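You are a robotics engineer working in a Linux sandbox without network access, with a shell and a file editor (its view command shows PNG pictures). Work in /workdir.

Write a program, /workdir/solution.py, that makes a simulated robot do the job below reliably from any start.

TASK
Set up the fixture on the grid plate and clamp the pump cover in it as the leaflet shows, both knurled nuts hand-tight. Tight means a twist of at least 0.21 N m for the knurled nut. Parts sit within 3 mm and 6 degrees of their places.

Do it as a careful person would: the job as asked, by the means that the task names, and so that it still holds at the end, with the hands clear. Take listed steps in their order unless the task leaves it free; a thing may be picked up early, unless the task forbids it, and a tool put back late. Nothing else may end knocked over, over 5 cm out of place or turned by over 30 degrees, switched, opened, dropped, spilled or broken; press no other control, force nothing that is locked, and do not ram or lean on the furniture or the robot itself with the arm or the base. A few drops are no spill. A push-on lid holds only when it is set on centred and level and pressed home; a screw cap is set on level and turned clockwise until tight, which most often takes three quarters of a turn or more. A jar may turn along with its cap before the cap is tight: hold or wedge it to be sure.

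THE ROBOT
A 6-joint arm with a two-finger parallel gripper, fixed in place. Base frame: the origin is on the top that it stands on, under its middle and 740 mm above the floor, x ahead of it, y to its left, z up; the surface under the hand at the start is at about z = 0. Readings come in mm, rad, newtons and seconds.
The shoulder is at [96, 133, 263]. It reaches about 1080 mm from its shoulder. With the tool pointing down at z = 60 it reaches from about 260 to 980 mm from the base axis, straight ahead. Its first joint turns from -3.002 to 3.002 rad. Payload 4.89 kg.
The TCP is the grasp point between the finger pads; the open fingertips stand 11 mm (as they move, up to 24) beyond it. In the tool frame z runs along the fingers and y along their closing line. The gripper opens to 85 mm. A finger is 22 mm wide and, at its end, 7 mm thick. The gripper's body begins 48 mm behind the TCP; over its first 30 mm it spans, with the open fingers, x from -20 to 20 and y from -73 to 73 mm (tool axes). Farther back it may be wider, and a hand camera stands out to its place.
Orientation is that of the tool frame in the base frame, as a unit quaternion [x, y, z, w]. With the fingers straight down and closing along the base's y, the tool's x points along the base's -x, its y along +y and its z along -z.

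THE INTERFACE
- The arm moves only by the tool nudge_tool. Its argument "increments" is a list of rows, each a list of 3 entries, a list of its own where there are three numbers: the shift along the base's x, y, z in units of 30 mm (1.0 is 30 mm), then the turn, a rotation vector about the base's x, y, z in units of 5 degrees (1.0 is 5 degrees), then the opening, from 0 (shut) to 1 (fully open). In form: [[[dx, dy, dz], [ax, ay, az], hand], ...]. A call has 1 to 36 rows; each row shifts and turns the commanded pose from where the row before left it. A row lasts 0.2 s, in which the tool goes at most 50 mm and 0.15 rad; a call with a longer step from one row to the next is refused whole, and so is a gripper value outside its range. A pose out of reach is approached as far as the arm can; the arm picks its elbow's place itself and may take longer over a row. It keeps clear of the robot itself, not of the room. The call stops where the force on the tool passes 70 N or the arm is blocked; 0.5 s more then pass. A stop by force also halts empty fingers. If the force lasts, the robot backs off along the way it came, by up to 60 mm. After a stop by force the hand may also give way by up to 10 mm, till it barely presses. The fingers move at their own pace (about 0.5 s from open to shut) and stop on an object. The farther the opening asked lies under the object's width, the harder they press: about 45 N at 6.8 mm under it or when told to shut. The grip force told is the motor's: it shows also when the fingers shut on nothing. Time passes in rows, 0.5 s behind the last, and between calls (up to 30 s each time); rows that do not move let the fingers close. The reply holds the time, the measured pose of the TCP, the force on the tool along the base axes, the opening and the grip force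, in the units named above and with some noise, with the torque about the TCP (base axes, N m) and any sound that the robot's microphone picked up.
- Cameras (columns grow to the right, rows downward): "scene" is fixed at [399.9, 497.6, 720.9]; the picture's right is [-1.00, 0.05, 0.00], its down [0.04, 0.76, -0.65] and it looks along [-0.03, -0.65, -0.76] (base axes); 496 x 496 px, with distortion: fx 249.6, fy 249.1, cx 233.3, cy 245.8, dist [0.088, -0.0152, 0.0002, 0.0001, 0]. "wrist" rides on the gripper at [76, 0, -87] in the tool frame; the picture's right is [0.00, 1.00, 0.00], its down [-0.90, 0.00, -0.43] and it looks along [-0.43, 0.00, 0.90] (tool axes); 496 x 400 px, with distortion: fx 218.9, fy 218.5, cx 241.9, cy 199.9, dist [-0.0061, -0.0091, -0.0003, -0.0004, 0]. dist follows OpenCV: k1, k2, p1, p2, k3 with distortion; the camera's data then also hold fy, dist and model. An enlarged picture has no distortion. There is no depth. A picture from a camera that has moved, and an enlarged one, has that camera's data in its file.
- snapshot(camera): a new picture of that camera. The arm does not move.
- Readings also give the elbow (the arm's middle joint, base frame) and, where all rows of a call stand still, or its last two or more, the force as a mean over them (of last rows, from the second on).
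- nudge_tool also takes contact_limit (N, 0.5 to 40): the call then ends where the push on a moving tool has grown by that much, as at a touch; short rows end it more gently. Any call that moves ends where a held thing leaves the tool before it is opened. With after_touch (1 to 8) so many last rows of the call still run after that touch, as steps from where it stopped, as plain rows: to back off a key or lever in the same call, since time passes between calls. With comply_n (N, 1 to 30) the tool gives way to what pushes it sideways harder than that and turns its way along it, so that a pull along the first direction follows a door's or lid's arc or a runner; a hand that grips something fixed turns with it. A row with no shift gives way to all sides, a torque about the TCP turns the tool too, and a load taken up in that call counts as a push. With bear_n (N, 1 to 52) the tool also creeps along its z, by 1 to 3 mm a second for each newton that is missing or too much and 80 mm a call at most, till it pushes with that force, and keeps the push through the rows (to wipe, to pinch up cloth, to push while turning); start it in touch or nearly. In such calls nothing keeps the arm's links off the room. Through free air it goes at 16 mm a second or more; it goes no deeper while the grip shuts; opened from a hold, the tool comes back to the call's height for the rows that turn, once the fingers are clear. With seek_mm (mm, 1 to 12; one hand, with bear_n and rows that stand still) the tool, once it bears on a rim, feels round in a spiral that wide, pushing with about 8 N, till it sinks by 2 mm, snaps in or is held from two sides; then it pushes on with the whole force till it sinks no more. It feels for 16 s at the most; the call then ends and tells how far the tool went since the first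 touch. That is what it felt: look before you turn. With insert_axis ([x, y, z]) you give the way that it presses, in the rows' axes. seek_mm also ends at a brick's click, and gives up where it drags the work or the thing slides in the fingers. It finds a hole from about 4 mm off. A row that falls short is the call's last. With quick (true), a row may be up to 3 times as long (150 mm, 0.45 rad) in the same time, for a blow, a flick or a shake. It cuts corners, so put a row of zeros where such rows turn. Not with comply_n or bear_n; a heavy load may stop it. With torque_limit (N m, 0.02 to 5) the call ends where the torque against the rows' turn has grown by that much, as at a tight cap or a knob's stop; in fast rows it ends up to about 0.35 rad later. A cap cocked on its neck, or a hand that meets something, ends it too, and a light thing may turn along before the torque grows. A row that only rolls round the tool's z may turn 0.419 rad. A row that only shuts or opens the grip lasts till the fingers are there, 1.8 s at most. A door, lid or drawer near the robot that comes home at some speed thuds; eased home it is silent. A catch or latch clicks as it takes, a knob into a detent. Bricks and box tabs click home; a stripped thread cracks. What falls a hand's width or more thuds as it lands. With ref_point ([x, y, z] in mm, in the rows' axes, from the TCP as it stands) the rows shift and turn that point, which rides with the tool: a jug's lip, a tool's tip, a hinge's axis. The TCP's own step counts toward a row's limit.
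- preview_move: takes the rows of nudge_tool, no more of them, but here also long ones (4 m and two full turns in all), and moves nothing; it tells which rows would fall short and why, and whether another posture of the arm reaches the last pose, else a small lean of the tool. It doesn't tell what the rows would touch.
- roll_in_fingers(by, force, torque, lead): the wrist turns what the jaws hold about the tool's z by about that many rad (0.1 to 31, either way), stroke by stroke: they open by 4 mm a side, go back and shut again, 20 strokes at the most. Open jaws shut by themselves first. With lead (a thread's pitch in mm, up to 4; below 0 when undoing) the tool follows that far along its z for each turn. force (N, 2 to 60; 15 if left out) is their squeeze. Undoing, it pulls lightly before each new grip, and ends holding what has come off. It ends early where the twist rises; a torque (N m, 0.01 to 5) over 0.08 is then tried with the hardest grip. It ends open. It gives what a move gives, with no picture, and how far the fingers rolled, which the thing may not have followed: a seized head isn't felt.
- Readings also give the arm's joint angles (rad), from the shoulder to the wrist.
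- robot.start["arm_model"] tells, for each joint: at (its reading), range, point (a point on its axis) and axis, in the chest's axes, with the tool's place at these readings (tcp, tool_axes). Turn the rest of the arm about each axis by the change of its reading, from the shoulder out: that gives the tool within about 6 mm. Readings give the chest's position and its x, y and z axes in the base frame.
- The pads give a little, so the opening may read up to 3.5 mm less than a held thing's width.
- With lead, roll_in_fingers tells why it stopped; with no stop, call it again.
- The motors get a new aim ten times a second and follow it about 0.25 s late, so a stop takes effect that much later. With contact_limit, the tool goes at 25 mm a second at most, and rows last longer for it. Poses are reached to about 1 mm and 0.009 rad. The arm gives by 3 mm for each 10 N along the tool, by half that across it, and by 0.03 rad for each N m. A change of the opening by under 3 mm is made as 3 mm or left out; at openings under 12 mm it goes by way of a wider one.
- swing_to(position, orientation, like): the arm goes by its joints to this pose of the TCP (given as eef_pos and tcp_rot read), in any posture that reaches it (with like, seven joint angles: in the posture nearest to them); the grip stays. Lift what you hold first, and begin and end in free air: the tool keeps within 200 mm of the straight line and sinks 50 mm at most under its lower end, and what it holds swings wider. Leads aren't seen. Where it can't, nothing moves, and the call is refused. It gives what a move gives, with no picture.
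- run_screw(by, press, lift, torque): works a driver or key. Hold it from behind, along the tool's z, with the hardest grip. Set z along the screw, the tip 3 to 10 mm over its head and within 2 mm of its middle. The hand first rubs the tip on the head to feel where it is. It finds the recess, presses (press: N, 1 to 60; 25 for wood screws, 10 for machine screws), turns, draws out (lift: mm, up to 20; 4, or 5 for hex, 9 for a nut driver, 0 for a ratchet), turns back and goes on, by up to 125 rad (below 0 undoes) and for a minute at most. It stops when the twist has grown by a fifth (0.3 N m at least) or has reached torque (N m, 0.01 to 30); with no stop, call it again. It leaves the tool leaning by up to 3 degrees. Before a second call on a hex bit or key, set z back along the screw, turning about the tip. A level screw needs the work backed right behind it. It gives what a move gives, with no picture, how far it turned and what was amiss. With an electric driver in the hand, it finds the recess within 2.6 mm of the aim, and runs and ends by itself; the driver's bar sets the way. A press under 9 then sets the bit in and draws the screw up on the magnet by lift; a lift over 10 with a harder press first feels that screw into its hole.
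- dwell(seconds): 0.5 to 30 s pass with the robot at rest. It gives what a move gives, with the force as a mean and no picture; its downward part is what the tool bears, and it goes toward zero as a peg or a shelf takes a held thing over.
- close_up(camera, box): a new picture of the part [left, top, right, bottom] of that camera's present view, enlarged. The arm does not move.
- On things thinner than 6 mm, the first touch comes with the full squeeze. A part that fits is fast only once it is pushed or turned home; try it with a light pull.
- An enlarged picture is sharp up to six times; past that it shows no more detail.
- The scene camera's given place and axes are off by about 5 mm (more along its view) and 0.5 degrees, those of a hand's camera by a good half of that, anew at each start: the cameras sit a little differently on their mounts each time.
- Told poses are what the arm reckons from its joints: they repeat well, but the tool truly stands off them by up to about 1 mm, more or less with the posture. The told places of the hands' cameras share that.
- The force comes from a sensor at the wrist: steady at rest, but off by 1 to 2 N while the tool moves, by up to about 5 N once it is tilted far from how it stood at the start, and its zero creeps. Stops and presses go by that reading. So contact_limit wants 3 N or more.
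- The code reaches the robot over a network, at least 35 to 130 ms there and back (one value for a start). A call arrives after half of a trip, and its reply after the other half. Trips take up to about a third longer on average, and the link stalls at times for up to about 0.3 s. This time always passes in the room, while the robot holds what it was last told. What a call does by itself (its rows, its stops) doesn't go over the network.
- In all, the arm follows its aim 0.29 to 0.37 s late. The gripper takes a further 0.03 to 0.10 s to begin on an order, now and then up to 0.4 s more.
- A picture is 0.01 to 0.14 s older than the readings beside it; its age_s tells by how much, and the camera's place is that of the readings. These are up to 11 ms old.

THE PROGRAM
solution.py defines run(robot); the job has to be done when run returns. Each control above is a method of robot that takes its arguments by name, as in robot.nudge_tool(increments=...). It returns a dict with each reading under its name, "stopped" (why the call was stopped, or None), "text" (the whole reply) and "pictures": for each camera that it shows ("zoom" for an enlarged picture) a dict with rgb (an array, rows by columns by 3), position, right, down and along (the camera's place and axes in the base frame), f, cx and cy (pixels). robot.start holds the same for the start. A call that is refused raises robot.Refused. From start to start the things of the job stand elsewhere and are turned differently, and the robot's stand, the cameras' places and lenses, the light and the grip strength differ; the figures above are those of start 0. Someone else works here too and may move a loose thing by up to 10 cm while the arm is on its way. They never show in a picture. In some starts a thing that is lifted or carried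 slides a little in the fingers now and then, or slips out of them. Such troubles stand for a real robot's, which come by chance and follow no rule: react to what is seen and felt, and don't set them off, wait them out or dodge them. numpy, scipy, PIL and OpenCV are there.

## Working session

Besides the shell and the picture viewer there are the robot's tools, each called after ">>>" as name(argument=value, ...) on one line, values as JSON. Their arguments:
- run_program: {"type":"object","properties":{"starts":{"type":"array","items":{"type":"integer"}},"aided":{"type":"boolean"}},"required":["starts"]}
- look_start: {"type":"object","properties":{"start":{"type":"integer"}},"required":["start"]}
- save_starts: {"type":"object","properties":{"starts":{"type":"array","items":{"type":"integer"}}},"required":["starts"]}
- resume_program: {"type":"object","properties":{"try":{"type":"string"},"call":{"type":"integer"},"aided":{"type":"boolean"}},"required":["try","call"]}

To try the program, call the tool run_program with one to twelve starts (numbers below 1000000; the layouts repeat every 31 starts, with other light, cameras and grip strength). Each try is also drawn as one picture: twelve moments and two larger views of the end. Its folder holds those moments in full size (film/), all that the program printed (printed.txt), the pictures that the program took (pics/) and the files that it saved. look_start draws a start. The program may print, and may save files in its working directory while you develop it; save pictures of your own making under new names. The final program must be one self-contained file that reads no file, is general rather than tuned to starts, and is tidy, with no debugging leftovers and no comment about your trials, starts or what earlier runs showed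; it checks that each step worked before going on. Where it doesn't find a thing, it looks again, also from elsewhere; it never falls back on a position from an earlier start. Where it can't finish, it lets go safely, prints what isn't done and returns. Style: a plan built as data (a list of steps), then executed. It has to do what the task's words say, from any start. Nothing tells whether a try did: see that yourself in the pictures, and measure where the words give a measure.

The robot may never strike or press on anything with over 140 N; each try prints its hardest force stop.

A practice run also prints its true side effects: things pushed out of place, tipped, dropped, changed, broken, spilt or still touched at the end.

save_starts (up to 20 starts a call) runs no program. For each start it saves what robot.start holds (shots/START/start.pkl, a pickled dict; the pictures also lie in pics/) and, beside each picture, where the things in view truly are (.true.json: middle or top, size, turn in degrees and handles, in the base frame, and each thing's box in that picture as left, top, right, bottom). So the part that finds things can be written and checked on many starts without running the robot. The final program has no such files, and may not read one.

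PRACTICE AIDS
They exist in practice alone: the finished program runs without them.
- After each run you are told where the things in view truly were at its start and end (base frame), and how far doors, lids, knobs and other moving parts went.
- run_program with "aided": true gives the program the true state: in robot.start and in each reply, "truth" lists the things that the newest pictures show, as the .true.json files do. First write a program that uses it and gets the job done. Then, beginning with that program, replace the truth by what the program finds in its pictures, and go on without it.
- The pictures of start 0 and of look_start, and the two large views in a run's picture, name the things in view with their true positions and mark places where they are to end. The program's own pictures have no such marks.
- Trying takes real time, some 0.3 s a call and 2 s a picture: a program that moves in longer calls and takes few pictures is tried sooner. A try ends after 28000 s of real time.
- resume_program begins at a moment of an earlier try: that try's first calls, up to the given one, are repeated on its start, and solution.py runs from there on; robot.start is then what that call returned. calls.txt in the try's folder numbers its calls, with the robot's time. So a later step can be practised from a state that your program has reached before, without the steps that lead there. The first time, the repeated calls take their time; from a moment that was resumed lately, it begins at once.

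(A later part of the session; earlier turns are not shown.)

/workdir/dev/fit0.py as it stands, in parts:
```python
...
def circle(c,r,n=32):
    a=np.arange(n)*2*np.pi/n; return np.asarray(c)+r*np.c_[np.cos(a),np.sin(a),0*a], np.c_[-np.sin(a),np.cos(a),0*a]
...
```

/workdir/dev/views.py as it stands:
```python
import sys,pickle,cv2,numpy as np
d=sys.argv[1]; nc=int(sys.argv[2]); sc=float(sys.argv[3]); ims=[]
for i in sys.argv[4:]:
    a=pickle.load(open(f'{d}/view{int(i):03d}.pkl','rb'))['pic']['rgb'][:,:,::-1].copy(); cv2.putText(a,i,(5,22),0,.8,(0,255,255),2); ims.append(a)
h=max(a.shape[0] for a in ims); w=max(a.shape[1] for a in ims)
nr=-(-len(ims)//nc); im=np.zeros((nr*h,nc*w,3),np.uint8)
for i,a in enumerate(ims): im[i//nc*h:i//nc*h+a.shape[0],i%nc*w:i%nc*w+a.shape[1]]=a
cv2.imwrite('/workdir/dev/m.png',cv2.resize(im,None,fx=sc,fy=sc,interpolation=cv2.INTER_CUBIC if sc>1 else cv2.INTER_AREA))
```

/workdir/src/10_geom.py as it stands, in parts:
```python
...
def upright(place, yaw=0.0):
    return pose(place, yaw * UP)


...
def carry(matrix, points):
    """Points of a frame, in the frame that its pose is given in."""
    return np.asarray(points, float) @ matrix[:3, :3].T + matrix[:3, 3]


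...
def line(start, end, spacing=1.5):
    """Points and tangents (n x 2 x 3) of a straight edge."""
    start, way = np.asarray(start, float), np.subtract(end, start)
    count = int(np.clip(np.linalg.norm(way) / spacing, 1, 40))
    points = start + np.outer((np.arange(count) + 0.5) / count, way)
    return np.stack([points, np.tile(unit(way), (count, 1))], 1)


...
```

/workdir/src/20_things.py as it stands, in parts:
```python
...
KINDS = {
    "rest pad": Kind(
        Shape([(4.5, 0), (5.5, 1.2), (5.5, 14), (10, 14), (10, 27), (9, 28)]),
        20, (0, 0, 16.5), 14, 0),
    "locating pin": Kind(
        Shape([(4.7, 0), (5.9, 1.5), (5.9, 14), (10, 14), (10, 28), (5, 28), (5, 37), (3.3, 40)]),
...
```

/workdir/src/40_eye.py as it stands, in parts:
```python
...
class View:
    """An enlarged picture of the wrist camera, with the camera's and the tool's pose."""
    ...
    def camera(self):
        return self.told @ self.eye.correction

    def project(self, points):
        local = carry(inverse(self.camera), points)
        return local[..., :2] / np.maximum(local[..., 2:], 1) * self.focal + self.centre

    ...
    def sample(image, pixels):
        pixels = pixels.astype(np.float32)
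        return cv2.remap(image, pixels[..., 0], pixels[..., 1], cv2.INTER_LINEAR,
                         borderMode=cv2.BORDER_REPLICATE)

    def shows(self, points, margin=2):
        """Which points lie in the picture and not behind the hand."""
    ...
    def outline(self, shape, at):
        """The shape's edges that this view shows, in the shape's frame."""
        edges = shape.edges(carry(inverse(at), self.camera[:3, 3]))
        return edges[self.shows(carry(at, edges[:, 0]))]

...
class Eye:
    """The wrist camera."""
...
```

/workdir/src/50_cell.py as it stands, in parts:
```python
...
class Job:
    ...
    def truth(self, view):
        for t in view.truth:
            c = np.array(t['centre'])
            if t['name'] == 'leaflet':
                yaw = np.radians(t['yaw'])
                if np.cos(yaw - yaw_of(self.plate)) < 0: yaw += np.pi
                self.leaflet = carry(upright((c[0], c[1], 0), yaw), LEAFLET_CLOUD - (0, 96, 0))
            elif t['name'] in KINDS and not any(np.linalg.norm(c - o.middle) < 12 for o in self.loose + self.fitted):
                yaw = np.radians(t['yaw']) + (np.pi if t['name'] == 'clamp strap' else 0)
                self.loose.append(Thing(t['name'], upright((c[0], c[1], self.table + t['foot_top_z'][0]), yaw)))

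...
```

View /workdir/dev/m.png

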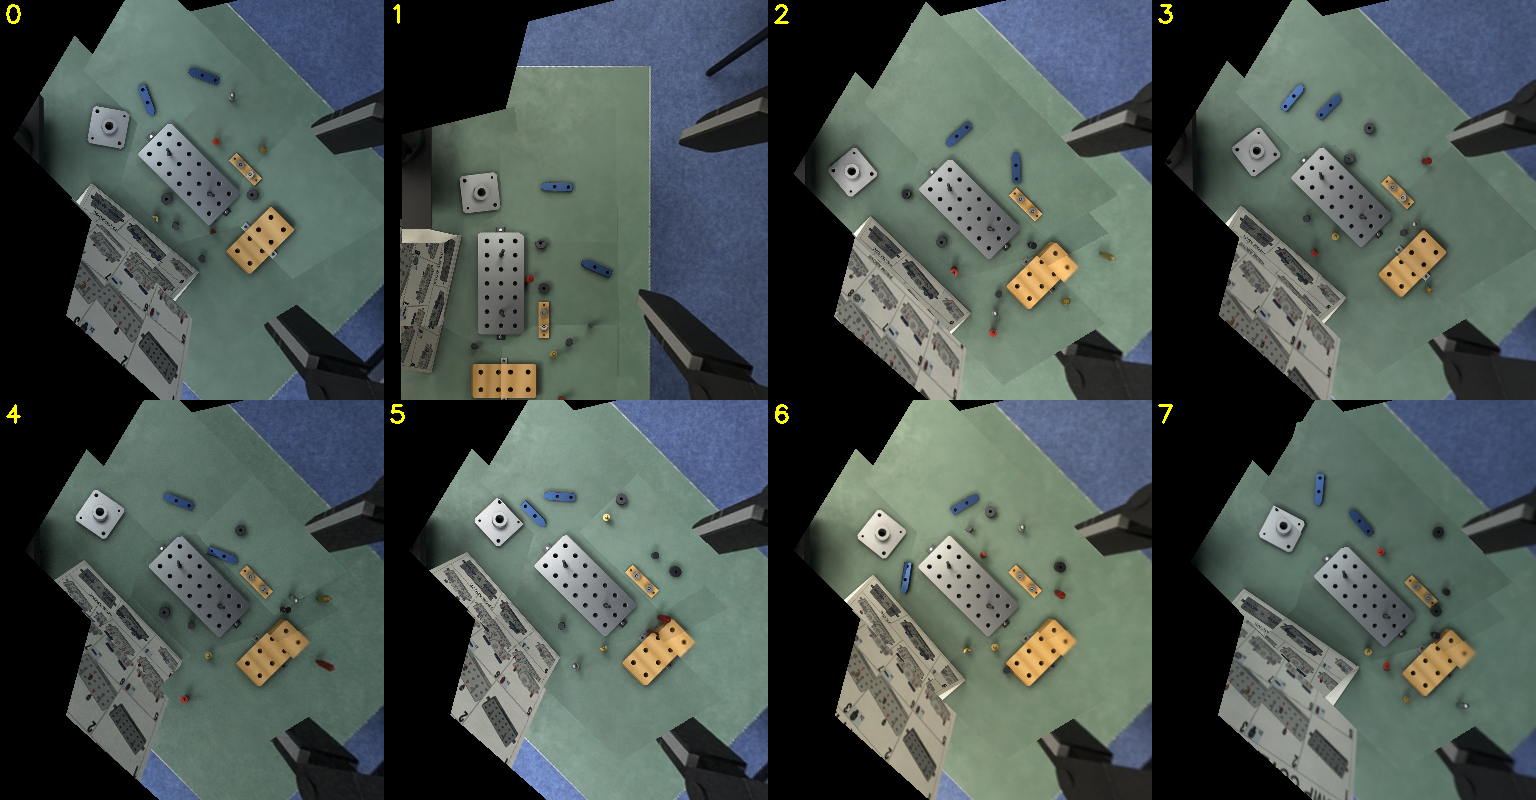

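```bash
cd /workdir; cat > dev/lib.py <<'E'
import glob,pickle,os,sys,types
import numpy as np
np.set_printoptions(suppress=True,precision=2,linewidth=170)
exec(''.join(open(f).read() for f in sorted(glob.glob('/workdir/src/[0-9]*.py'))))
def log(*a): print(*[np.round(np.float64(x), 2).tolist() if isinstance(x, (np.ndarray, float, np.floating)) else x for x in a])
say=log
RUNS=['009_start0']+[f'010_start{k}' for k in range(1,8)]
def raw(run,i): return pickle.load(open(f'/workdir/runs/{run}/view{i:03d}.pkl','rb'))
def nviews(run): return len(glob.glob(f'/workdir/runs/{run}/view*.pkl'))
_eyes={}
def eye_of(run):
    if run not in _eyes:
        d=raw(run,nviews(run)-1); e=Eye.__new__(Eye); e.mount,e.correction=d['mount'],d['corr']; e.green=np.array([1.,1.,1.]); _eyes[run]=e
    return _eyes[run]
def load(run,i):
    d=raw(run,i); v=View(d['pic'],eye_of(run),d['opening']); v.truth=d['truth']; v.index=i; return v
def plate_of(run):
    L=open(f'/workdir/runs/{run}/log.txt').read().split('\n')
    p=eval([l for l in L if l.startswith('calibrated')][0].split('calibrated ')[1].split(']')[0]+']')
    T=upright(p[:3],np.radians(p[5]))
    m=[l for l in L if l.startswith('label')]
    if m:
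        m=eval(m[0][6:])
        if m[0]>m[1]: T=T@upright((0,0,0),np.pi)
    return T
def survey(run): return [v for v in (load(run,i) for i in range(8,14)) if v.camera[2,3]>400]
def show(ims,nc,sc=1,out='/workdir/dev/m.png'):
    h=max(a.shape[0] for a in ims); w=max(a.shape[1] for a in ims)
    nr=-(-len(ims)//nc); im=np.zeros((nr*h,nc*w,3),np.uint8)
    for i,a in enumerate(ims): im[i//nc*h:i//nc*h+a.shape[0],i%nc*w:i%nc*w+a.shape[1]]=np.clip(a,0,255)
    cv2.imwrite(out,cv2.resize(im[:,:,::-1],None,fx=sc,fy=sc,interpolation=cv2.INTER_CUBIC if sc>1 else cv2.INTER_AREA))
def draw(im,view,shape,at,col=(255,0,255),sc=1):
    for u,v in view.project(carry(at,view.outline(shape,at)[:,0])): cv2.circle(im,(int((u+.5)*sc),int((v+.5)*sc)),0 if sc<2 else 1,col,-1)
E
cat > dev/col.py <<'E'
exec(open('/workdir/dev/lib.py').read())
import matplotlib; matplotlib.use('Agg')
E
python -c "import matplotlib" ; cat > dev/col.py <<'E'
exec(open('/workdir/dev/lib.py').read())
data={}
for run in RUNS:
    vs=survey(run); P=plate_of(run)
    for v in vs:
        L=np.log(cv2.GaussianBlur(v.rgb,(0,0),.7)+6)
        g=(L[...,1]-L[...,0]>.06)&(L[...,1]-L[...,2]>0.0)
        ref=np.median(L[g],0); R=L-ref
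        F=np.dstack([R[...,0]-R[...,1],R[...,2]-R[...,1],R.mean(2)])
        if v is vs[0]: print(run,np.exp(ref),ref[0]-ref[1],ref[2]-ref[1])
        data.setdefault('table',[]).append(F[g][::200])
        for t in v.truth:
            if t['name'] not in KINDS: continue
            c=np.array(t['centre']); S=KINDS[t['name']].shape
            at=upright((c[0],c[1],t['foot_top_z'][0]),np.radians(t['yaw'])); pts=carry(at,S.cloud)
            if not v.shows(pts).all(): continue
            m=np.zeros(L.shape[:2],'u1'); cv2.fillConvexPoly(m,cv2.convexHull(v.project(pts).round().astype('i4')),1); m=cv2.erode(m,np.ones((5,5)))
            data.setdefault(t['name'],[]).append(F[m>0][::max(1,m.sum()//150)])
        for n,pts in (('rack',[(-265+x,y,0) for x in (-10,0,10) for y in range(-60,40,5)]),('plate',[(x,20,0) for x in range(-130,130,3)])):
            pts=carry(P,pts); pts=pts[v.shows(pts)]
            if len(pts): data.setdefault(n,[]).append(v.sample(F,v.project(pts)[None])[0])
ims=[]
for n,d in data.items():
    d=np.concatenate(d); print(n,len(d),*[np.percentile(d[:,k],[5,25,50,75,95]) for k in range(3)])
    im=np.full((250,250,3),255,'u1'); cv2.line(im,(100,0),(100,250),(200,200,200)); cv2.line(im,(0,110),(250,110),(200,200,200))
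    for a,b,l in d: cv2.circle(im,(int(100+a*100),int(110-b*100)),0,(0,0,0))
    cv2.putText(im,n,(3,14),0,.5,(255,0,0)); ims.append(im)
show(ims,6)
E
python dev/col.py
```

```text
009_start0 [ 98.47 123.51 114.64] -0.22652388 -0.07446194
010_start1 [ 99.53 117.61 100.16] -0.16688538 -0.16057682
010_start2 [119.1  140.08 122.53] -0.1622529 -0.1338911
010_start3 [ 97.41 117.31 103.94] -0.18590832 -0.12105608
010_start4 [ 94.35 117.   106.44] -0.21520329 -0.094558716
010_start5 [128.79 153.78 139.89] -0.17731667 -0.09466696
010_start6 [130.02 147.67 122.95] -0.12731314 -0.18325853
010_start7 [ 86.68 107.19  96.91] -0.21241188 -0.10082054
table 29941 [-0.02 -0.01  0.    0.02  0.04] [-0.01 -0.    0.    0.01  0.02] [-0.48 -0.08  0.    0.05  0.15]
locating pin 4019 [0.18 0.29 0.32 0.35 0.4 ] [-0.68 -0.53 -0.45 -0.4  -0.31] [-0.61 -0.42 -0.26 -0.08  0.32]
thick washer 4495 [0.15 0.16 0.17 0.23 0.41] [-0.29  0.04  0.11  0.13  0.14] [-0.74 -0.09  0.01  0.08  0.54]
knurled nut 3800 [0.04 0.12 0.14 0.15 0.16] [0.07 0.15 0.16 0.17 0.2 ] [-2.02 -1.05 -0.77 -0.56 -0.26]
rack 529 [0.37 0.4  0.41 0.43 0.54] [-0.55 -0.39 -0.34 -0.32 -0.29] [-1.22  0.22  0.29  0.33  0.41]
heel post 3347 [0.52 0.96 1.12 1.18 1.31] [-0.14 -0.09 -0.07 -0.05 -0.03] [-1.08 -0.82 -0.61 -0.43 -0.23]
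datum ball 2024 [0.04 0.1  0.13 0.15 0.17] [0.05 0.09 0.1  0.11 0.13] [-0.64 -0.43 -0.23  0.09  0.54]
clamp strap 3413 [-0.22 -0.19 -0.18 -0.16 -0.09] [0.28 0.49 0.51 0.54 0.58] [-1.41 -0.51 -0.35 -0.06  0.28]
pump cover 1212 [0.13 0.15 0.16 0.16 0.17] [0.09 0.11 0.12 0.12 0.13] [-0.38  0.4   0.5   0.61  0.75]
plate 1400 [0.13 0.14 0.14 0.15 0.16] [0.11 0.12 0.13 0.14 0.16] [-0.21 -0.1   0.11  0.36  0.51]
rest pad 3932 [0.03 0.12 0.14 0.15 0.16] [0.05 0.14 0.16 0.17 0.2 ] [-1.11 -0.88 -0.73 -0.61 -0.29]Traceback (most recent call last):
  File "<string>", line 1, in <module>
    import matplotlib
ModuleNotFoundError: No module named 'matplotlib'
```

View /workdir/dev/m.png

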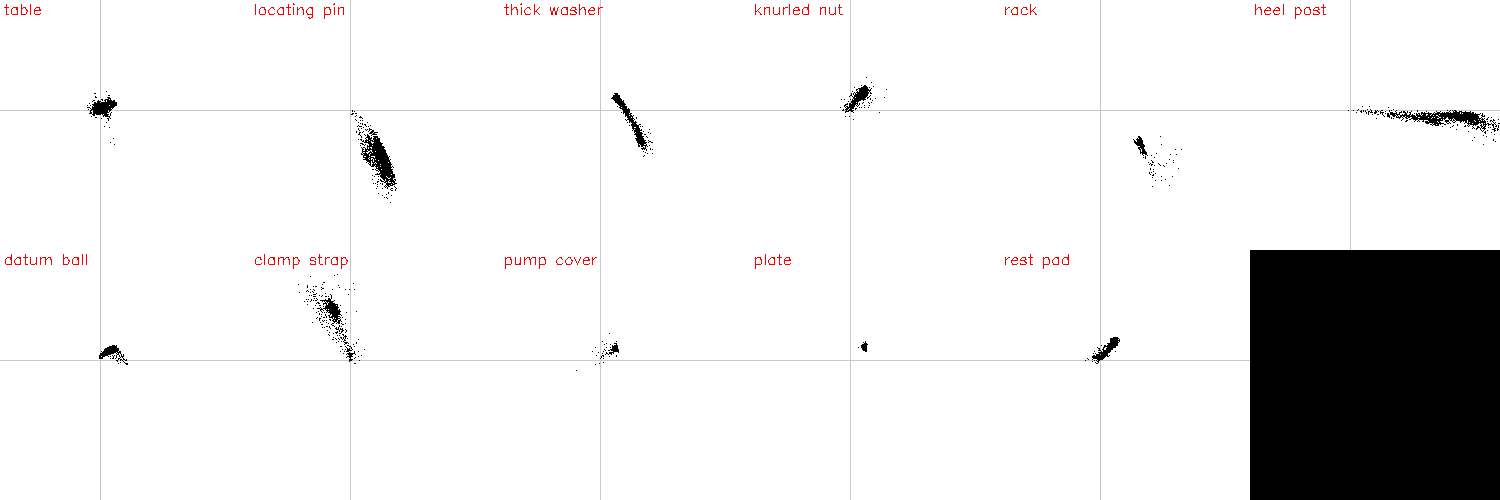

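```bash
cd /workdir; cat > dev/rack.py <<'E'
exec(open('/workdir/dev/lib.py').read())
def ortho(v,P,xr,yr,z,st=.5):
    x,y=np.meshgrid(np.arange(*xr,st),np.arange(yr[1],yr[0],-st)); pts=carry(P,np.dstack([x,y,0*x+z-22]))
    px=v.project(pts); ok=((px>0)&(px<v.size-1)).all(-1)
    return v.sample(v.rgb,px),ok
ims=[]
for name,xr,yr in (('rack',(-340,-200),(-110,110)),('strip',(-160,0),(-160,-100))):
  for run in RUNS[:4]:
    P=plate_of(run); vs=[load(run,i) for i in range(0,14)]
    res=[]
    for z in range(0,44,2):
        o=[ortho(v,P,xr,yr,z,1.) for v in vs]; o=[(np.log(a.mean(2)+6),k,(a[...,0]>1.08*a[...,1])) for a,k in o if k.mean()>.5]
        e=[np.mean((a[2]^b[2])[a[1]&b[1]]) for i,a in enumerate(o) for b in o[:i]]
        res.append(np.mean(e))
    print(name,run,len(o),2*np.argmin(res),np.array(res[:18])*100)
run=RUNS[0];P=plate_of(run)
for i,z in ((8,25),(13,25),(9,14)):
    a,k=ortho(load(run,i),P,(-350,0),(-180,110),z,.7); a=a*k[...,None]
    for x in range(-350,0,50): cv2.line(a,(int((x+350)/.7),0),(int((x+350)/.7),12),(255,255,0)); cv2.putText(a,str(x),(int((x+350)/.7),24),0,.4,(255,255,0))
    for y in range(-150,110,50): cv2.line(a,(0,int((110-y)/.7)),(12,int((110-y)/.7)),(255,255,0)); cv2.putText(a,str(y),(14,int((110-y)/.7)),0,.4,(255,255,0))
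    ims.append(a)
show(ims,3)
E
python dev/rack.py
```

```text
rack 009_start0 2 2 [ 1.14  0.76  1.19  1.59  2.48  3.1   4.14  5.22  5.97  6.78  7.29  9.05 10.26 11.88 13.39 14.82 16.21 17.79]
rack 010_start1 1 10 [2.57 1.66 2.12 4.12 6.16  nan  nan  nan  nan  nan  nan  nan  nan  nan  nan  nan  nan  nan]
rack 010_start2 2 2 [ 5.87  5.58  6.41 16.8  17.89 19.43 20.81 22.34 23.9  25.92 27.56 29.17 31.17 32.77 35.18 37.07 38.98 41.4 ]
rack 010_start3 2 2 [ 1.68  1.67  2.34  3.18  4.    4.75  4.87  5.92  6.68  7.38  8.34 15.35 16.67 18.43 20.27 22.21 24.04 25.87]
strip 009_start0 6 6 [10.34  9.1   8.29  8.24  8.83  9.6  10.22 10.59 10.89 11.72 13.42 15.82 16.48 18.49 20.13 21.58 22.63 23.67]
strip 010_start1 6 4 [10.78  9.4   8.92  9.31 10.44 11.67 12.34 12.92 13.47 14.04 16.   19.04 22.3  25.3  27.82 27.58 28.89 29.89]
strip 010_start2 5 6 [ 7.98  7.09  7.1   7.05  7.54  7.8   8.07  8.65  9.52 10.17 11.37 12.84 14.21 15.93 17.65 17.59 18.81 19.7 ]
strip 010_start3 6 4 [10.47  9.29  8.93  9.3   9.96 10.55 11.12 11.76 12.19 13.1  14.83 16.88 19.17 21.65 23.92 25.06 24.6  25.94]
numpy/_core/fromnumeric.py:3860: RuntimeWarning: Mean of empty slice.
  return _methods._mean(a, axis=axis, dtype=dtype,
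numpy/_core/_methods.py:144: RuntimeWarning: invalid value encountered in scalar divide
  ret = ret.dtype.type(ret / rcount)
```

View /workdir/dev/m.png

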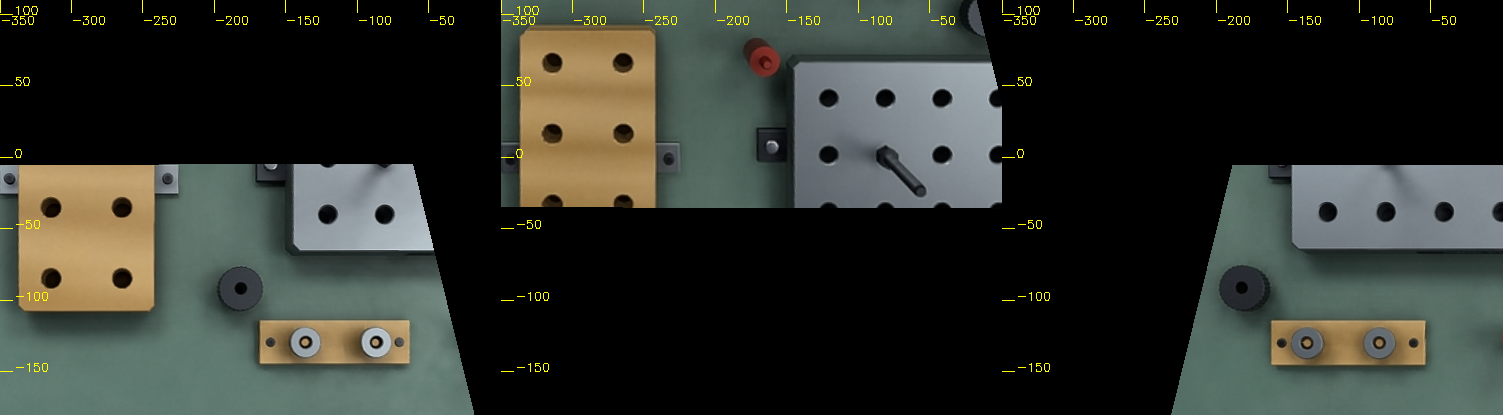

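```bash
cd /workdir; cat > dev/moved.py <<'E'
exec(open('/workdir/dev/lib.py').read())
for run in sys.argv[1:]:
    known=[]; out=[]
    n=nviews(run); idx=list(range(min(n,140)))+list(range(max(140,n-70),n))
    for i in idx:
        d=raw(run,i); tcp=np.array(d['pic']['position'])
        for t in d['truth'] or []:
            c=np.array(t['centre'])
            if not any(k[0]==t['name'] and np.linalg.norm(k[1]-c)<3 for k in known):
                known.append((t['name'],c))
                if i>12 and t['foot_top_z'][0]<3: out.append(f"v{i} t={d['time']:.0f} {t['name']} {c} tilt {t['tilt']} camdist {np.linalg.norm((c-tcp)[:2]):.0f}")
    print(run,*out[:14],sep='\n   ')
E
python dev/moved.py 009_start0 010_start1 010_start2 010_start3 010_start4 010_start5 010_start6 010_start7; awk '/=====/{n++} n<=2' runs/010_start4/log.txt | grep -A22 '=====' | sed 's/; the commanded pose is now the measured one//' | cut -c1-170 | head -44
```

```text
009_start0
   v42 t=238 clamp strap [392. 180.   6.] tilt 0 camdist 46
   v43 t=240 clamp strap [363. 198.   6.] tilt 0 camdist 55
010_start1
010_start2
   v17 t=81 rest pad [ 659. -379.   16.] tilt 115 camdist 21
   v18 t=82 rest pad [ 671. -404.   14.] tilt 180 camdist 44
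010_start3
010_start4
   v25 t=159 rest pad [211.  33.  10.] tilt 90 camdist 549
   v36 t=190 heel post [ 553. -420.   10.] tilt 90 camdist 37
   v36 t=190 pump cover [ 542. -394.   33.] tilt 16 camdist 19
010_start5
   v32 t=185 locating pin [666.   4.  10.] tilt 90 camdist 71
   v32 t=185 locating pin [ 491. -178.   10.] tilt 90 camdist 182
   v32 t=185 pump cover [ 542. -293.   17.] tilt 0 camdist 255
   v32 t=185 leaflet [ 299. -237.  133.] tilt 0 camdist 372
   v51 t=321 thick washer [700. -58.  10.] tilt 90 camdist 35
010_start6
   v63 t=412 knurled nut [676.  96.  15.] tilt 90 camdist 17
010_start7
   v13 t=60 rest pad [ 798. -196.   10.] tilt 73 camdist 39
   v3992 t=9732 datum ball [525.  48.   9.] tilt 93 camdist 105
===== Step(action='fit', kind='rest pad', seat=(-40, 40, -14), yaw=0)
grasp rest pad 11.65 12.24 0.0
      nudge_tool {} 56.6 [576.8, -217.1, 149.0] [0.1, -0.6, 0.1] 33.8  
      nudge_tool {} 58.0 [576.7, -218.1, 63.8] [0.1, 0.0, 0.7] 33.8  
locate rest pad 0.69 0.83 [-1.34, -1.3, -0.11]
   view 13 truth [577.0, -218.0, 14.0] 76.0 0 est-truth [-1.34, -1.3, -0.74] tilt 0.0
      nudge_tool {} 59.1 [576.1, -219.7, 63.8] [-0.3, 0.0, 0.6] 33.8  
      nudge_tool {} 60.1 [576.1, -219.7, 63.8] [-0.4, -0.3, 0.3] 33.8  
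      nudge_tool {} 61.1 [575.4, -218.1, 62.9] [0.1, 0.1, 0.7] 33.8  
      nudge_tool {'contact_limit': 6} 62.8 [575.8, -219.3, 40.0] [0.1, -0.1, 0.3] 33.8  
      nudge_tool {} 64.2 [575.8, -219.3, 40.2] [0.1, 0.0, 0.7] 20.2  ['mean force: [0.2, -0.15, 0.7]']
      nudge_tool {} 65.6 [575.8, -219.3, 60.3] [0.3, -0.3, 0.4] 0.0 stopped in row 2: the held thing left the tool 
FAILED Trouble('the arm was stopped on its way')
      nudge_tool {} 67.0 [575.5, -219.1, 160.6] [0.3, 0.2, 0.3] 85.3  
===== Step(action='fit', kind='rest pad', seat=(40, -40, -14), yaw=0)
grasp rest pad 11.79 13.8 0.0
      nudge_tool {} 69.3 [849.4, -172.3, 148.7] [-0.1, -0.4, 0.6] 34.6  
      nudge_tool {} 70.8 [849.3, -173.5, 64.0] [0.3, -0.4, 0.6] 34.6  
locate rest pad 0.78 0.89 [-1.32, -1.1, -0.05]
   view 14 truth [849.0, -173.0, 14.0] -56.0 0 est-truth [-1.32, -1.1, -0.69] tilt 0.0
      nudge_tool {} 71.9 [848.3, -174.2, 63.9] [0.4, -0.3, 0.9] 34.6  
      nudge_tool {} 72.9 [847.0, -174.7, 63.8] [0.5, -0.1, 0.2] 34.6  
      nudge_tool {} 73.8 [847.9, -173.4, 63.1] [0.3, -0.4, 0.7] 34.6  
      nudge_tool {'contact_limit': 6} 75.6 [847.6, -173.5, 40.3] [-0.1, -0.1, 0.4] 34.6  
      nudge_tool {} 76.9 [847.6, -173.5, 40.2] [-0.2, -0.3, 0.3] 19.4  ['mean force: [-0.22, -0.07, 0.41]']
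      nudge_tool {} 78.1 [847.5, -173.5, 60.6] [0.1, -0.3, -0.7] 19.4  
in hand 0.68 0.81 [-0.24, -0.2, 0.37] [0.05, 0.63, 0.0]
   view 15 truth [849.0, -173.0, 34.0] -56.0 0 est-truth [-1.26, -0.8, -0.7] tilt 0.55
placing 3.51
      nudge_tool {} 79.7 [847.2, -174.1, 148.4] [0.7, -0.3, -0.1] 19.4  
      nudge_tool {} 81.8 [599.6, -49.5, 149.3] [0.1, -0.2, -0.2] 19.4  
      nudge_tool {} 83.0 [599.5, -49.9, 71.0] [0.3, -0.3, 0.5] 19.4  
in hand 0.67 0.77 [0.16, -0.02, -0.24] [0.08, 0.04, 0.0]
   view 16 truth [600.0, -50.0, 45.0] -106.0 1 est-truth [-0.2, -1.23, -1.15] tilt 0.31
      nudge_tool {} 84.2 [599.4, -49.7, 65.8] [0.1, -0.4, -0.4] 19.4  
      nudge_tool {} 85.2 [599.5, -49.7, 65.8] [0.2, -0.4, -0.3] 19.4  
      nudge_tool {} 86.1 [598.3, -50.5, 64.5] [0.1, 0.2, -0.1] 19.4  
```

```bash
cd /workdir; awk '/=====/{n++} n>=2 && n<=5' runs/010_start4/log.txt | sed 's/; the commanded pose.*//; s/nudge_tool //; s/the force on the tool changed by as much as was asked/touch/' | awk 'NR>19' | grep -v "^      {} " | cut -c1-150 | head -50; python - <<'E'
exec(open('/workdir/dev/lib.py').read())
for i in range(13,38):
    d=raw('010_start4',i); print(i,round(d['time']),[(t['centre'],t['tilt']) for t in d['truth'] if t['name']=='rest pad'])
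E
```

```text
   view 16 truth [600.0, -50.0, 45.0] -106.0 1 est-truth [-0.2, -1.23, -1.15] tilt 0.31
      {'contact_limit': 10} 88.9 [599.7, -49.7, 48.3] [-0.8, -0.1, 5.7] 19.4  
depth [-0.54, 0.23, -0.08]
      {'bear_n': 10} 90.1 [599.8, -49.7, 48.2] [-2.2, 0.5, 11.0] 19.4  ['mean force: [-1.73, 0.53, 9.14]']
depth [-0.48, 0.33, -0.18]
locate rest pad 0.67 0.78 [0.84, -0.2, -0.05]
   view 17 truth [601.0, -49.0, 22.0] -106.0 0 est-truth [-1.14, -1.92, -0.69] tilt 0.0
===== Step(action='fit', kind='locating pin', seat=(40, 40, -14), yaw=0)
grasp locating pin 8.79 8.82 0.0
locate locating pin 0.6 0.74 [-1.81, -0.9, -0.04]
   view 18 truth [631.0, -320.0, 20.0] 73.0 0 est-truth [-1.81, -0.9, -0.68] tilt 0.0
      {'contact_limit': 6} 103.3 [629.1, -321.0, 40.1] [0.0, 0.4, 0.7] 34.6  
in hand 0.56 0.68 [0.16, -0.89, 0.14] [0.15, 0.21, 0.0]
   view 19 truth [629.0, -320.0, 39.0] 73.0 0 est-truth [-0.85, -2.1, -0.64] tilt 0.32
placing 3.23
in hand 0.56 0.68 [0.02, -0.02, 0.01] [0.05, 0.09, -0.0]
   view 20 truth [544.0, -106.0, 51.0] 90.0 0 est-truth [-1.09, -1.92, -1.44] tilt 0.02
      {'contact_limit': 10} 116.9 [543.5, -106.7, 47.8] [4.5, 2.5, 6.1] 19.4  
depth [0.05, -0.94, -0.49]
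      {'bear_n': 10} 118.1 [543.6, -106.7, 47.8] [3.7, 3.3, 10.5] 19.4  ['mean force: [3.96, 3.18, 9.08]']
depth [-0.03, -1.02, -0.49]
locate locating pin 0.59 0.73 [0.48, -0.44, 0.1]
   view 21 truth [544.0, -106.0, 28.0] 90.0 0 est-truth [-1.19, -1.6, -0.54] tilt 0.0
===== Step(action='fit', kind='locating pin', seat=(-40, -40, -14), yaw=0)
grasp locating pin 11.97 56.99 0.0
FAILED Trouble("a pose is out of the arm's reach")
===== Step(action='fit', kind='pump cover', seat=(0, 0, 14), yaw=0)
grasp pump cover 7.92 75.96 8.0
locate pump cover 0.72 0.83 [-0.92, -0.6, -0.6]
   view 22 truth [303.0, 105.0, 17.0] -124.0 0 est-truth [-0.92, -0.6, -1.24] tilt 0.0
      {'contact_limit': 6} 133.2 [305.2, 104.4, 38.2] [0.0, 0.0, 0.5] 56.5  
in hand 0.71 0.88 [0.26, -1.0, -0.54] [-0.02, 0.21, 0.59]
   view 23 truth [303.0, 105.0, 38.0] -125.0 0 est-truth [-0.84, -1.26, -0.81] tilt 0.11
placing 11.68
in hand 0.71 0.83 [-0.24, -0.1, 0.28] [-0.17, -0.14, -0.09]
   view 24 truth [600.0, -107.0, 73.0] 135.0 0 est-truth [-1.52, -1.74, -1.29] tilt 0.41
      {'contact_limit': 10} 148.2 [600.4, -110.2, 73.2] [1.6, -0.1, 2.3] 41.0  
depth [-0.27, -0.54, -0.82]
      {'bear_n': 10} 149.3 [600.5, -110.3, 73.0] [0.8, -0.2, 6.0] 41.0  ['mean force: [1.1, -0.23, 5.28]']
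depth [-0.34, -0.46, -1.02]
FAILED Trouble('the arm was stopped on its way')
13 58 [([577.0, -218.0, 14.0], 0), ([849.0, -173.0, 14.0], 0)]
14 71 [([576.0, -217.0, 14.0], 0), ([849.0, -173.0, 14.0], 0)]
15 78 [([576.0, -217.0, 14.0], 0), ([849.0, -173.0, 34.0], 0)]
16 83 [([576.0, -217.0, 14.0], 0), ([600.0, -50.0, 45.0], 1)]
17 93 [([576.0, -217.0, 14.0], 0), ([601.0, -49.0, 22.0], 0)]
18 98 [([576.0, -217.0, 14.0], 0), ([601.0, -49.0, 22.0], 0)]
19 106 [([576.0, -217.0, 14.0], 0), ([601.0, -49.0, 22.0], 0)]
20 111 [([576.0, -217.0, 14.0], 0), ([601.0, -49.0, 22.0], 0)]
21 121 [([576.0, -217.0, 14.0], 0), ([601.0, -49.0, 22.0], 0)]
22 128 [([576.0, -217.0, 14.0], 0), ([601.0, -49.0, 22.0], 0)]
23 136 [([576.0, -217.0, 14.0], 0), ([601.0, -49.0, 22.0], 0)]
24 142 [([576.0, -217.0, 14.0], 0), ([601.0, -49.0, 22.0], 0)]
25 159 [([576.0, -217.0, 14.0], 0), ([211.0, 33.0, 10.0], 90)]
26 160 [([576.0, -217.0, 14.0], 0), ([211.0, 33.0, 10.0], 90)]
27 164 [([576.0, -217.0, 14.0], 0), ([211.0, 33.0, 10.0], 90)]
28 166 [([576.0, -217.0, 14.0], 0), ([211.0, 33.0, 10.0], 90)]
29 170 [([576.0, -217.0, 14.0], 0), ([211.0, 33.0, 10.0], 90)]
30 172 [([576.0, -217.0, 14.0], 0), ([211.0, 33.0, 10.0], 90)]
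31 177 [([576.0, -217.0, 14.0], 0), ([211.0, 33.0, 10.0], 90)]
32 179 [([576.0, -217.0, 14.0], 0), ([211.0, 33.0, 10.0], 90)]
33 182 [([576.0, -217.0, 14.0], 0), ([211.0, 33.0, 10.0], 90)]
34 184 [([576.0, -217.0, 14.0], 0), ([211.0, 33.0, 10.0], 90)]
35 187 [([576.0, -217.0, 14.0], 0), ([211.0, 33.0, 10.0], 90)]
36 190 [([576.0, -217.0, 14.0], 0), ([211.0, 33.0, 10.0], 90)]
37 195 [([576.0, -217.0, 14.0], 0), ([211.0, 33.0, 10.0], 90)]
```

```bash
cd /workdir; awk '/=====/{n++} n==5' runs/010_start4/log.txt | sed 's/; the commanded pose.*//; s/nudge_tool //' | tail -9 | cut -c1-220; python - <<'E'
exec(open('/workdir/dev/lib.py').read())
for i in (25,26):
    d=raw('010_start4',i); print(i,round(d['time']),[(t['name'],t['centre'],t['tilt'],t['yaw']) for t in d['truth'] if t['name'] in('pump cover','locating pin')])
E
python dev/views.py runs/010_start5 2 1.4 30 31
```

```text
      {} 145.4 [599.2, -111.0, 89.1] [-0.1, -0.1, -3.5] 41.0  
      {'contact_limit': 10} 148.2 [600.4, -110.2, 73.2] [1.6, -0.1, 2.3] 41.0  
depth [-0.27, -0.54, -0.82]
      {'bear_n': 10} 149.3 [600.5, -110.3, 73.0] [0.8, -0.2, 6.0] 41.0  ['mean force: [1.1, -0.23, 5.28]']
depth [-0.34, -0.46, -1.02]
      {} 151.5 [602.2, -109.2, 75.7] [-3.4, -4.5, 8.6] 53.3 stopped in row 1: the force on the tool passed its limit at 70 N (the readings are from after the stop)
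      {} 152.4 [601.7, -108.3, 76.5] [2.4, 0.7, 5.6] 51.8 stopped in row 2: the force on the tool passed its limit at 70 N (the readings are from after the stop)
FAILED Trouble('the arm was stopped on its way')
      {} 153.7 [601.3, -106.5, 175.3] [-0.1, -0.2, -4.3] 84.2  ['stops so far: 2, the hardest at 70 N']
25 159 [('locating pin', [545.0, -106.0, 28.0], 0, 167.0), ('locating pin', [958.0, -142.0, 20.0], 0, -101.0), ('pump cover', [573.0, -445.0, 71.0], 8, 179.0)]
26 160 [('locating pin', [545.0, -106.0, 28.0], 0, 167.0), ('locating pin', [958.0, -142.0, 20.0], 0, -101.0), ('pump cover', [562.0, -460.0, 230.0], 8, 179.0)]
```

View /workdir/dev/m.png

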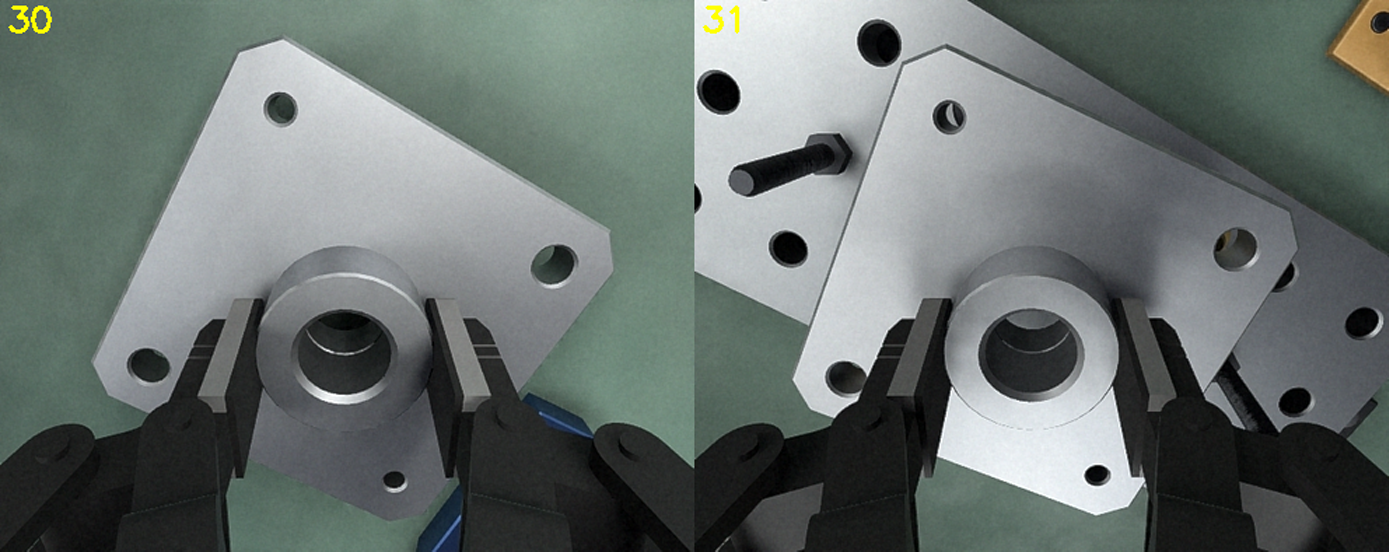

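```bash
cd /workdir; for r in 010_start7 010_start6; do echo $r; awk '/=====/{n++} n>=5' runs/$r/log.txt | grep -E -A1 "^(in hand|locate)" | grep -v "^--" | paste - - | sed 's/   view//; s/truth \[[^]]*\]//' | grep -E "in hand" | cut -c1-130 | tail -20; done; python dev/views.py runs/010_start5 2 1.4 50 51
```

```text
010_start7
in hand 0.56 0.87 [0.85, 0.49, -0.35] [-0.01, 0.17, 2.55]	 3954  60.0 0 est-truth [0.19, 0.89, -0.69] tilt 0.08
in hand 0.74 0.84 [-0.01, 0.06, -0.01] [0.33, -0.0, 0.12]	 3955  135.0 0 est-truth [0.17, 1.09, -1.47] tilt 0.53
in hand 0.72 0.82 [-0.59, 0.28, 0.34] [-0.59, 0.48, -0.0]	 3958  163.0 0 est-truth [1.35, 0.71, -1.39] tilt 0.77
in hand 0.72 0.79 [0.17, -0.07, -0.08] [0.05, 0.31, -0.0]	 3959  164.0 1 est-truth [0.32, 0.69, -1.91] tilt 0.18
in hand 0.69 0.78 [-0.37, 0.01, 0.2] [-0.43, 0.72, -0.0]	 3962  154.0 0 est-truth [0.97, 0.55, -2.11] tilt 0.91
in hand 0.74 0.81 [0.03, -0.04, 0.05] [0.09, 0.19, -0.0]	 3963  150.0 1 est-truth [1.41, 1.06, -2.42] tilt 0.25
in hand 0.84 0.91 [-0.42, 0.42, -0.51] [-0.07, 0.33, 0.04]	 3966  -49.0 0 est-truth [0.26, 1.02, -0.36] tilt 0.43
in hand 0.83 0.9 [-0.04, 0.02, 0.09] [0.06, -0.11, 0.03]	 3967  -45.0 1 est-truth [-0.01, 0.88, -0.71] tilt 0.34
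in hand 0.86 0.92 [-0.04, 0.65, -0.51] [-0.1, 0.12, 0.05]	 3970  85.0 0 est-truth [0.58, 1.15, -1.26] tilt 0.11
in hand 0.92 0.96 [-0.16, -0.05, 0.18] [-0.13, -0.22, 0.0]	 3971  135.0 0 est-truth [-0.18, 1.53, -1.4] tilt 0.16
in hand 0.72 0.83 [-1.17, 0.28, 1.0] [-0.11, -0.9, -0.0]	 3974  134.0 0 est-truth [1.34, 0.65, -2.58] tilt 0.89
in hand 0.74 0.83 [0.02, 0.01, -0.05] [-0.02, -0.29, -0.0]	 3975  104.0 1 est-truth [1.59, 0.1, -2.38] tilt 0.47
in hand 0.74 0.86 [-1.11, -0.05, 0.84] [-0.12, -1.16, -0.0]	 3978  135.0 0 est-truth [1.29, 0.94, -2.84] tilt 1.17
in hand 0.76 0.85 [0.05, 0.01, -0.0] [0.15, 0.36, 0.0]	 3979  120.0 1 est-truth [1.07, 0.67, -1.98] tilt 0.29
in hand 0.6 0.75 [-1.33, 0.56, -0.09] [-0.42, 0.84, 0.0]	 3982  49.0 1 est-truth [1.44, 1.38, -1.58] tilt 0.87
in hand 0.65 0.75 [0.15, 0.0, -0.14] [-0.26, 0.21, -0.0]	 3983  42.0 0 est-truth [1.18, 1.37, -0.95] tilt 0.12
in hand 0.68 0.78 [-0.17, 0.62, -0.03] [-0.36, 0.48, 0.0]	 3986  -56.0 0 est-truth [-0.18, 1.0, -1.07] tilt 0.65
in hand 0.63 0.72 [-0.23, -0.01, 0.12] [0.01, -0.24, 0.0]	 3987  -87.0 1 est-truth [0.46, 1.31, -0.82] tilt 0.52
in hand 0.35 0.35 [1.03, -0.64, -0.55] [-0.11, -0.34, 0.0]	 3990  71.0 1 est-truth [2.66, 2.57, 16.15] tilt 0.36
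in hand 0.37 0.4 [-1.61, -0.56, -0.65] [0.16, -0.53, -0.0]	 3991  -57.0 4 est-truth [0.61, 0.08, 14.25] tilt 0.69
010_start6
in hand 0.56 0.89 [0.05, 0.24, 0.03] [-0.67, -0.49, 3.01]	 30  48.0 0 est-truth [0.04, -0.15, -0.61] tilt 0.5
in hand 0.53 0.87 [-0.57, 0.14, 3.67] [0.42, 0.24, 0.18]	 31  135.0 1 est-truth [0.81, 1.26, 0.66] tilt 0.66
in hand 0.77 0.85 [0.61, -0.06, 0.27] [-0.4, 0.46, 0.0]	 34  62.0 0 est-truth [1.47, 0.64, -0.64] tilt 0.67
in hand 0.74 0.83 [0.18, 0.12, -0.24] [-0.26, 0.01, 0.0]	 35  0.0 0 est-truth [0.76, -0.05, -0.44] tilt 0.57
in hand 0.75 0.85 [-0.6, -0.09, 0.05] [-0.35, 0.52, 0.0]	 38  -155.0 0 est-truth [0.32, -0.24, 0.17] tilt 0.73
in hand 0.75 0.82 [0.06, -0.03, -0.01] [0.09, 0.12, -0.0]	 39  -150.0 0 est-truth [1.03, -0.42, -0.91] tilt 0.12
in hand 0.86 0.93 [0.98, 0.3, -0.29] [0.23, 0.11, -0.05]	 42  82.0 0 est-truth [0.82, 0.72, 0.46] tilt 0.21
in hand 0.85 0.92 [0.05, -0.06, -0.13] [0.34, 0.31, 0.13]	 43  -45.0 0 est-truth [0.38, 0.01, 0.48] tilt 0.5
in hand 0.85 0.92 [0.86, -0.45, -0.08] [0.06, 0.31, 0.01]	 46  -149.0 0 est-truth [0.12, 0.09, 0.82] tilt 0.29
in hand 0.85 0.92 [-0.13, -0.0, 0.22] [-0.05, -0.24, 0.02]	 47  135.0 0 est-truth [0.25, -0.01, 0.66] tilt 0.29
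in hand 0.74 0.86 [-0.52, 0.1, 1.05] [0.06, -1.02, 0.0]	 50  134.0 0 est-truth [1.23, -0.08, -0.64] tilt 1.07
in hand 0.73 0.84 [0.17, 0.02, -0.33] [-0.08, -0.1, 0.0]	 51  104.0 1 est-truth [0.33, -0.2, -0.61] tilt 0.27
in hand 0.75 0.87 [-1.13, 0.38, 0.97] [0.16, -1.04, 0.0]	 54  133.0 1 est-truth [0.98, -0.06, -1.22] tilt 0.94
in hand 0.77 0.87 [0.07, -0.0, -0.1] [0.08, -0.13, 0.0]	 55  102.0 1 est-truth [0.44, -0.43, -0.62] tilt 0.2
in hand 0.65 0.77 [-0.17, -0.43, 0.13] [-0.26, -0.35, 0.0]	 58  -117.0 0 est-truth [0.52, -0.5, 0.41] tilt 0.44
in hand 0.64 0.75 [-0.07, 0.03, 0.09] [-0.22, -0.08, -0.0]	 59  -137.0 1 est-truth [0.68, -0.11, 0.02] tilt 0.17
in hand 0.69 0.78 [0.8, 0.04, -0.82] [-0.14, 0.54, 0.0]	 62  15.0 0 est-truth [-0.0, 0.72, 0.64] tilt 0.63
in hand 0.68 0.77 [-0.81, 0.0, 0.56] [-0.17, -0.09, -0.0]	 64  49.0 0 est-truth [1.61, -0.45, -0.7] tilt 0.25
in hand 0.67 0.79 [0.11, -0.01, -0.07] [-0.01, 0.28, -0.0]	 65  105.0 0 est-truth [1.1, 1.71, -0.85] tilt 0.12
```

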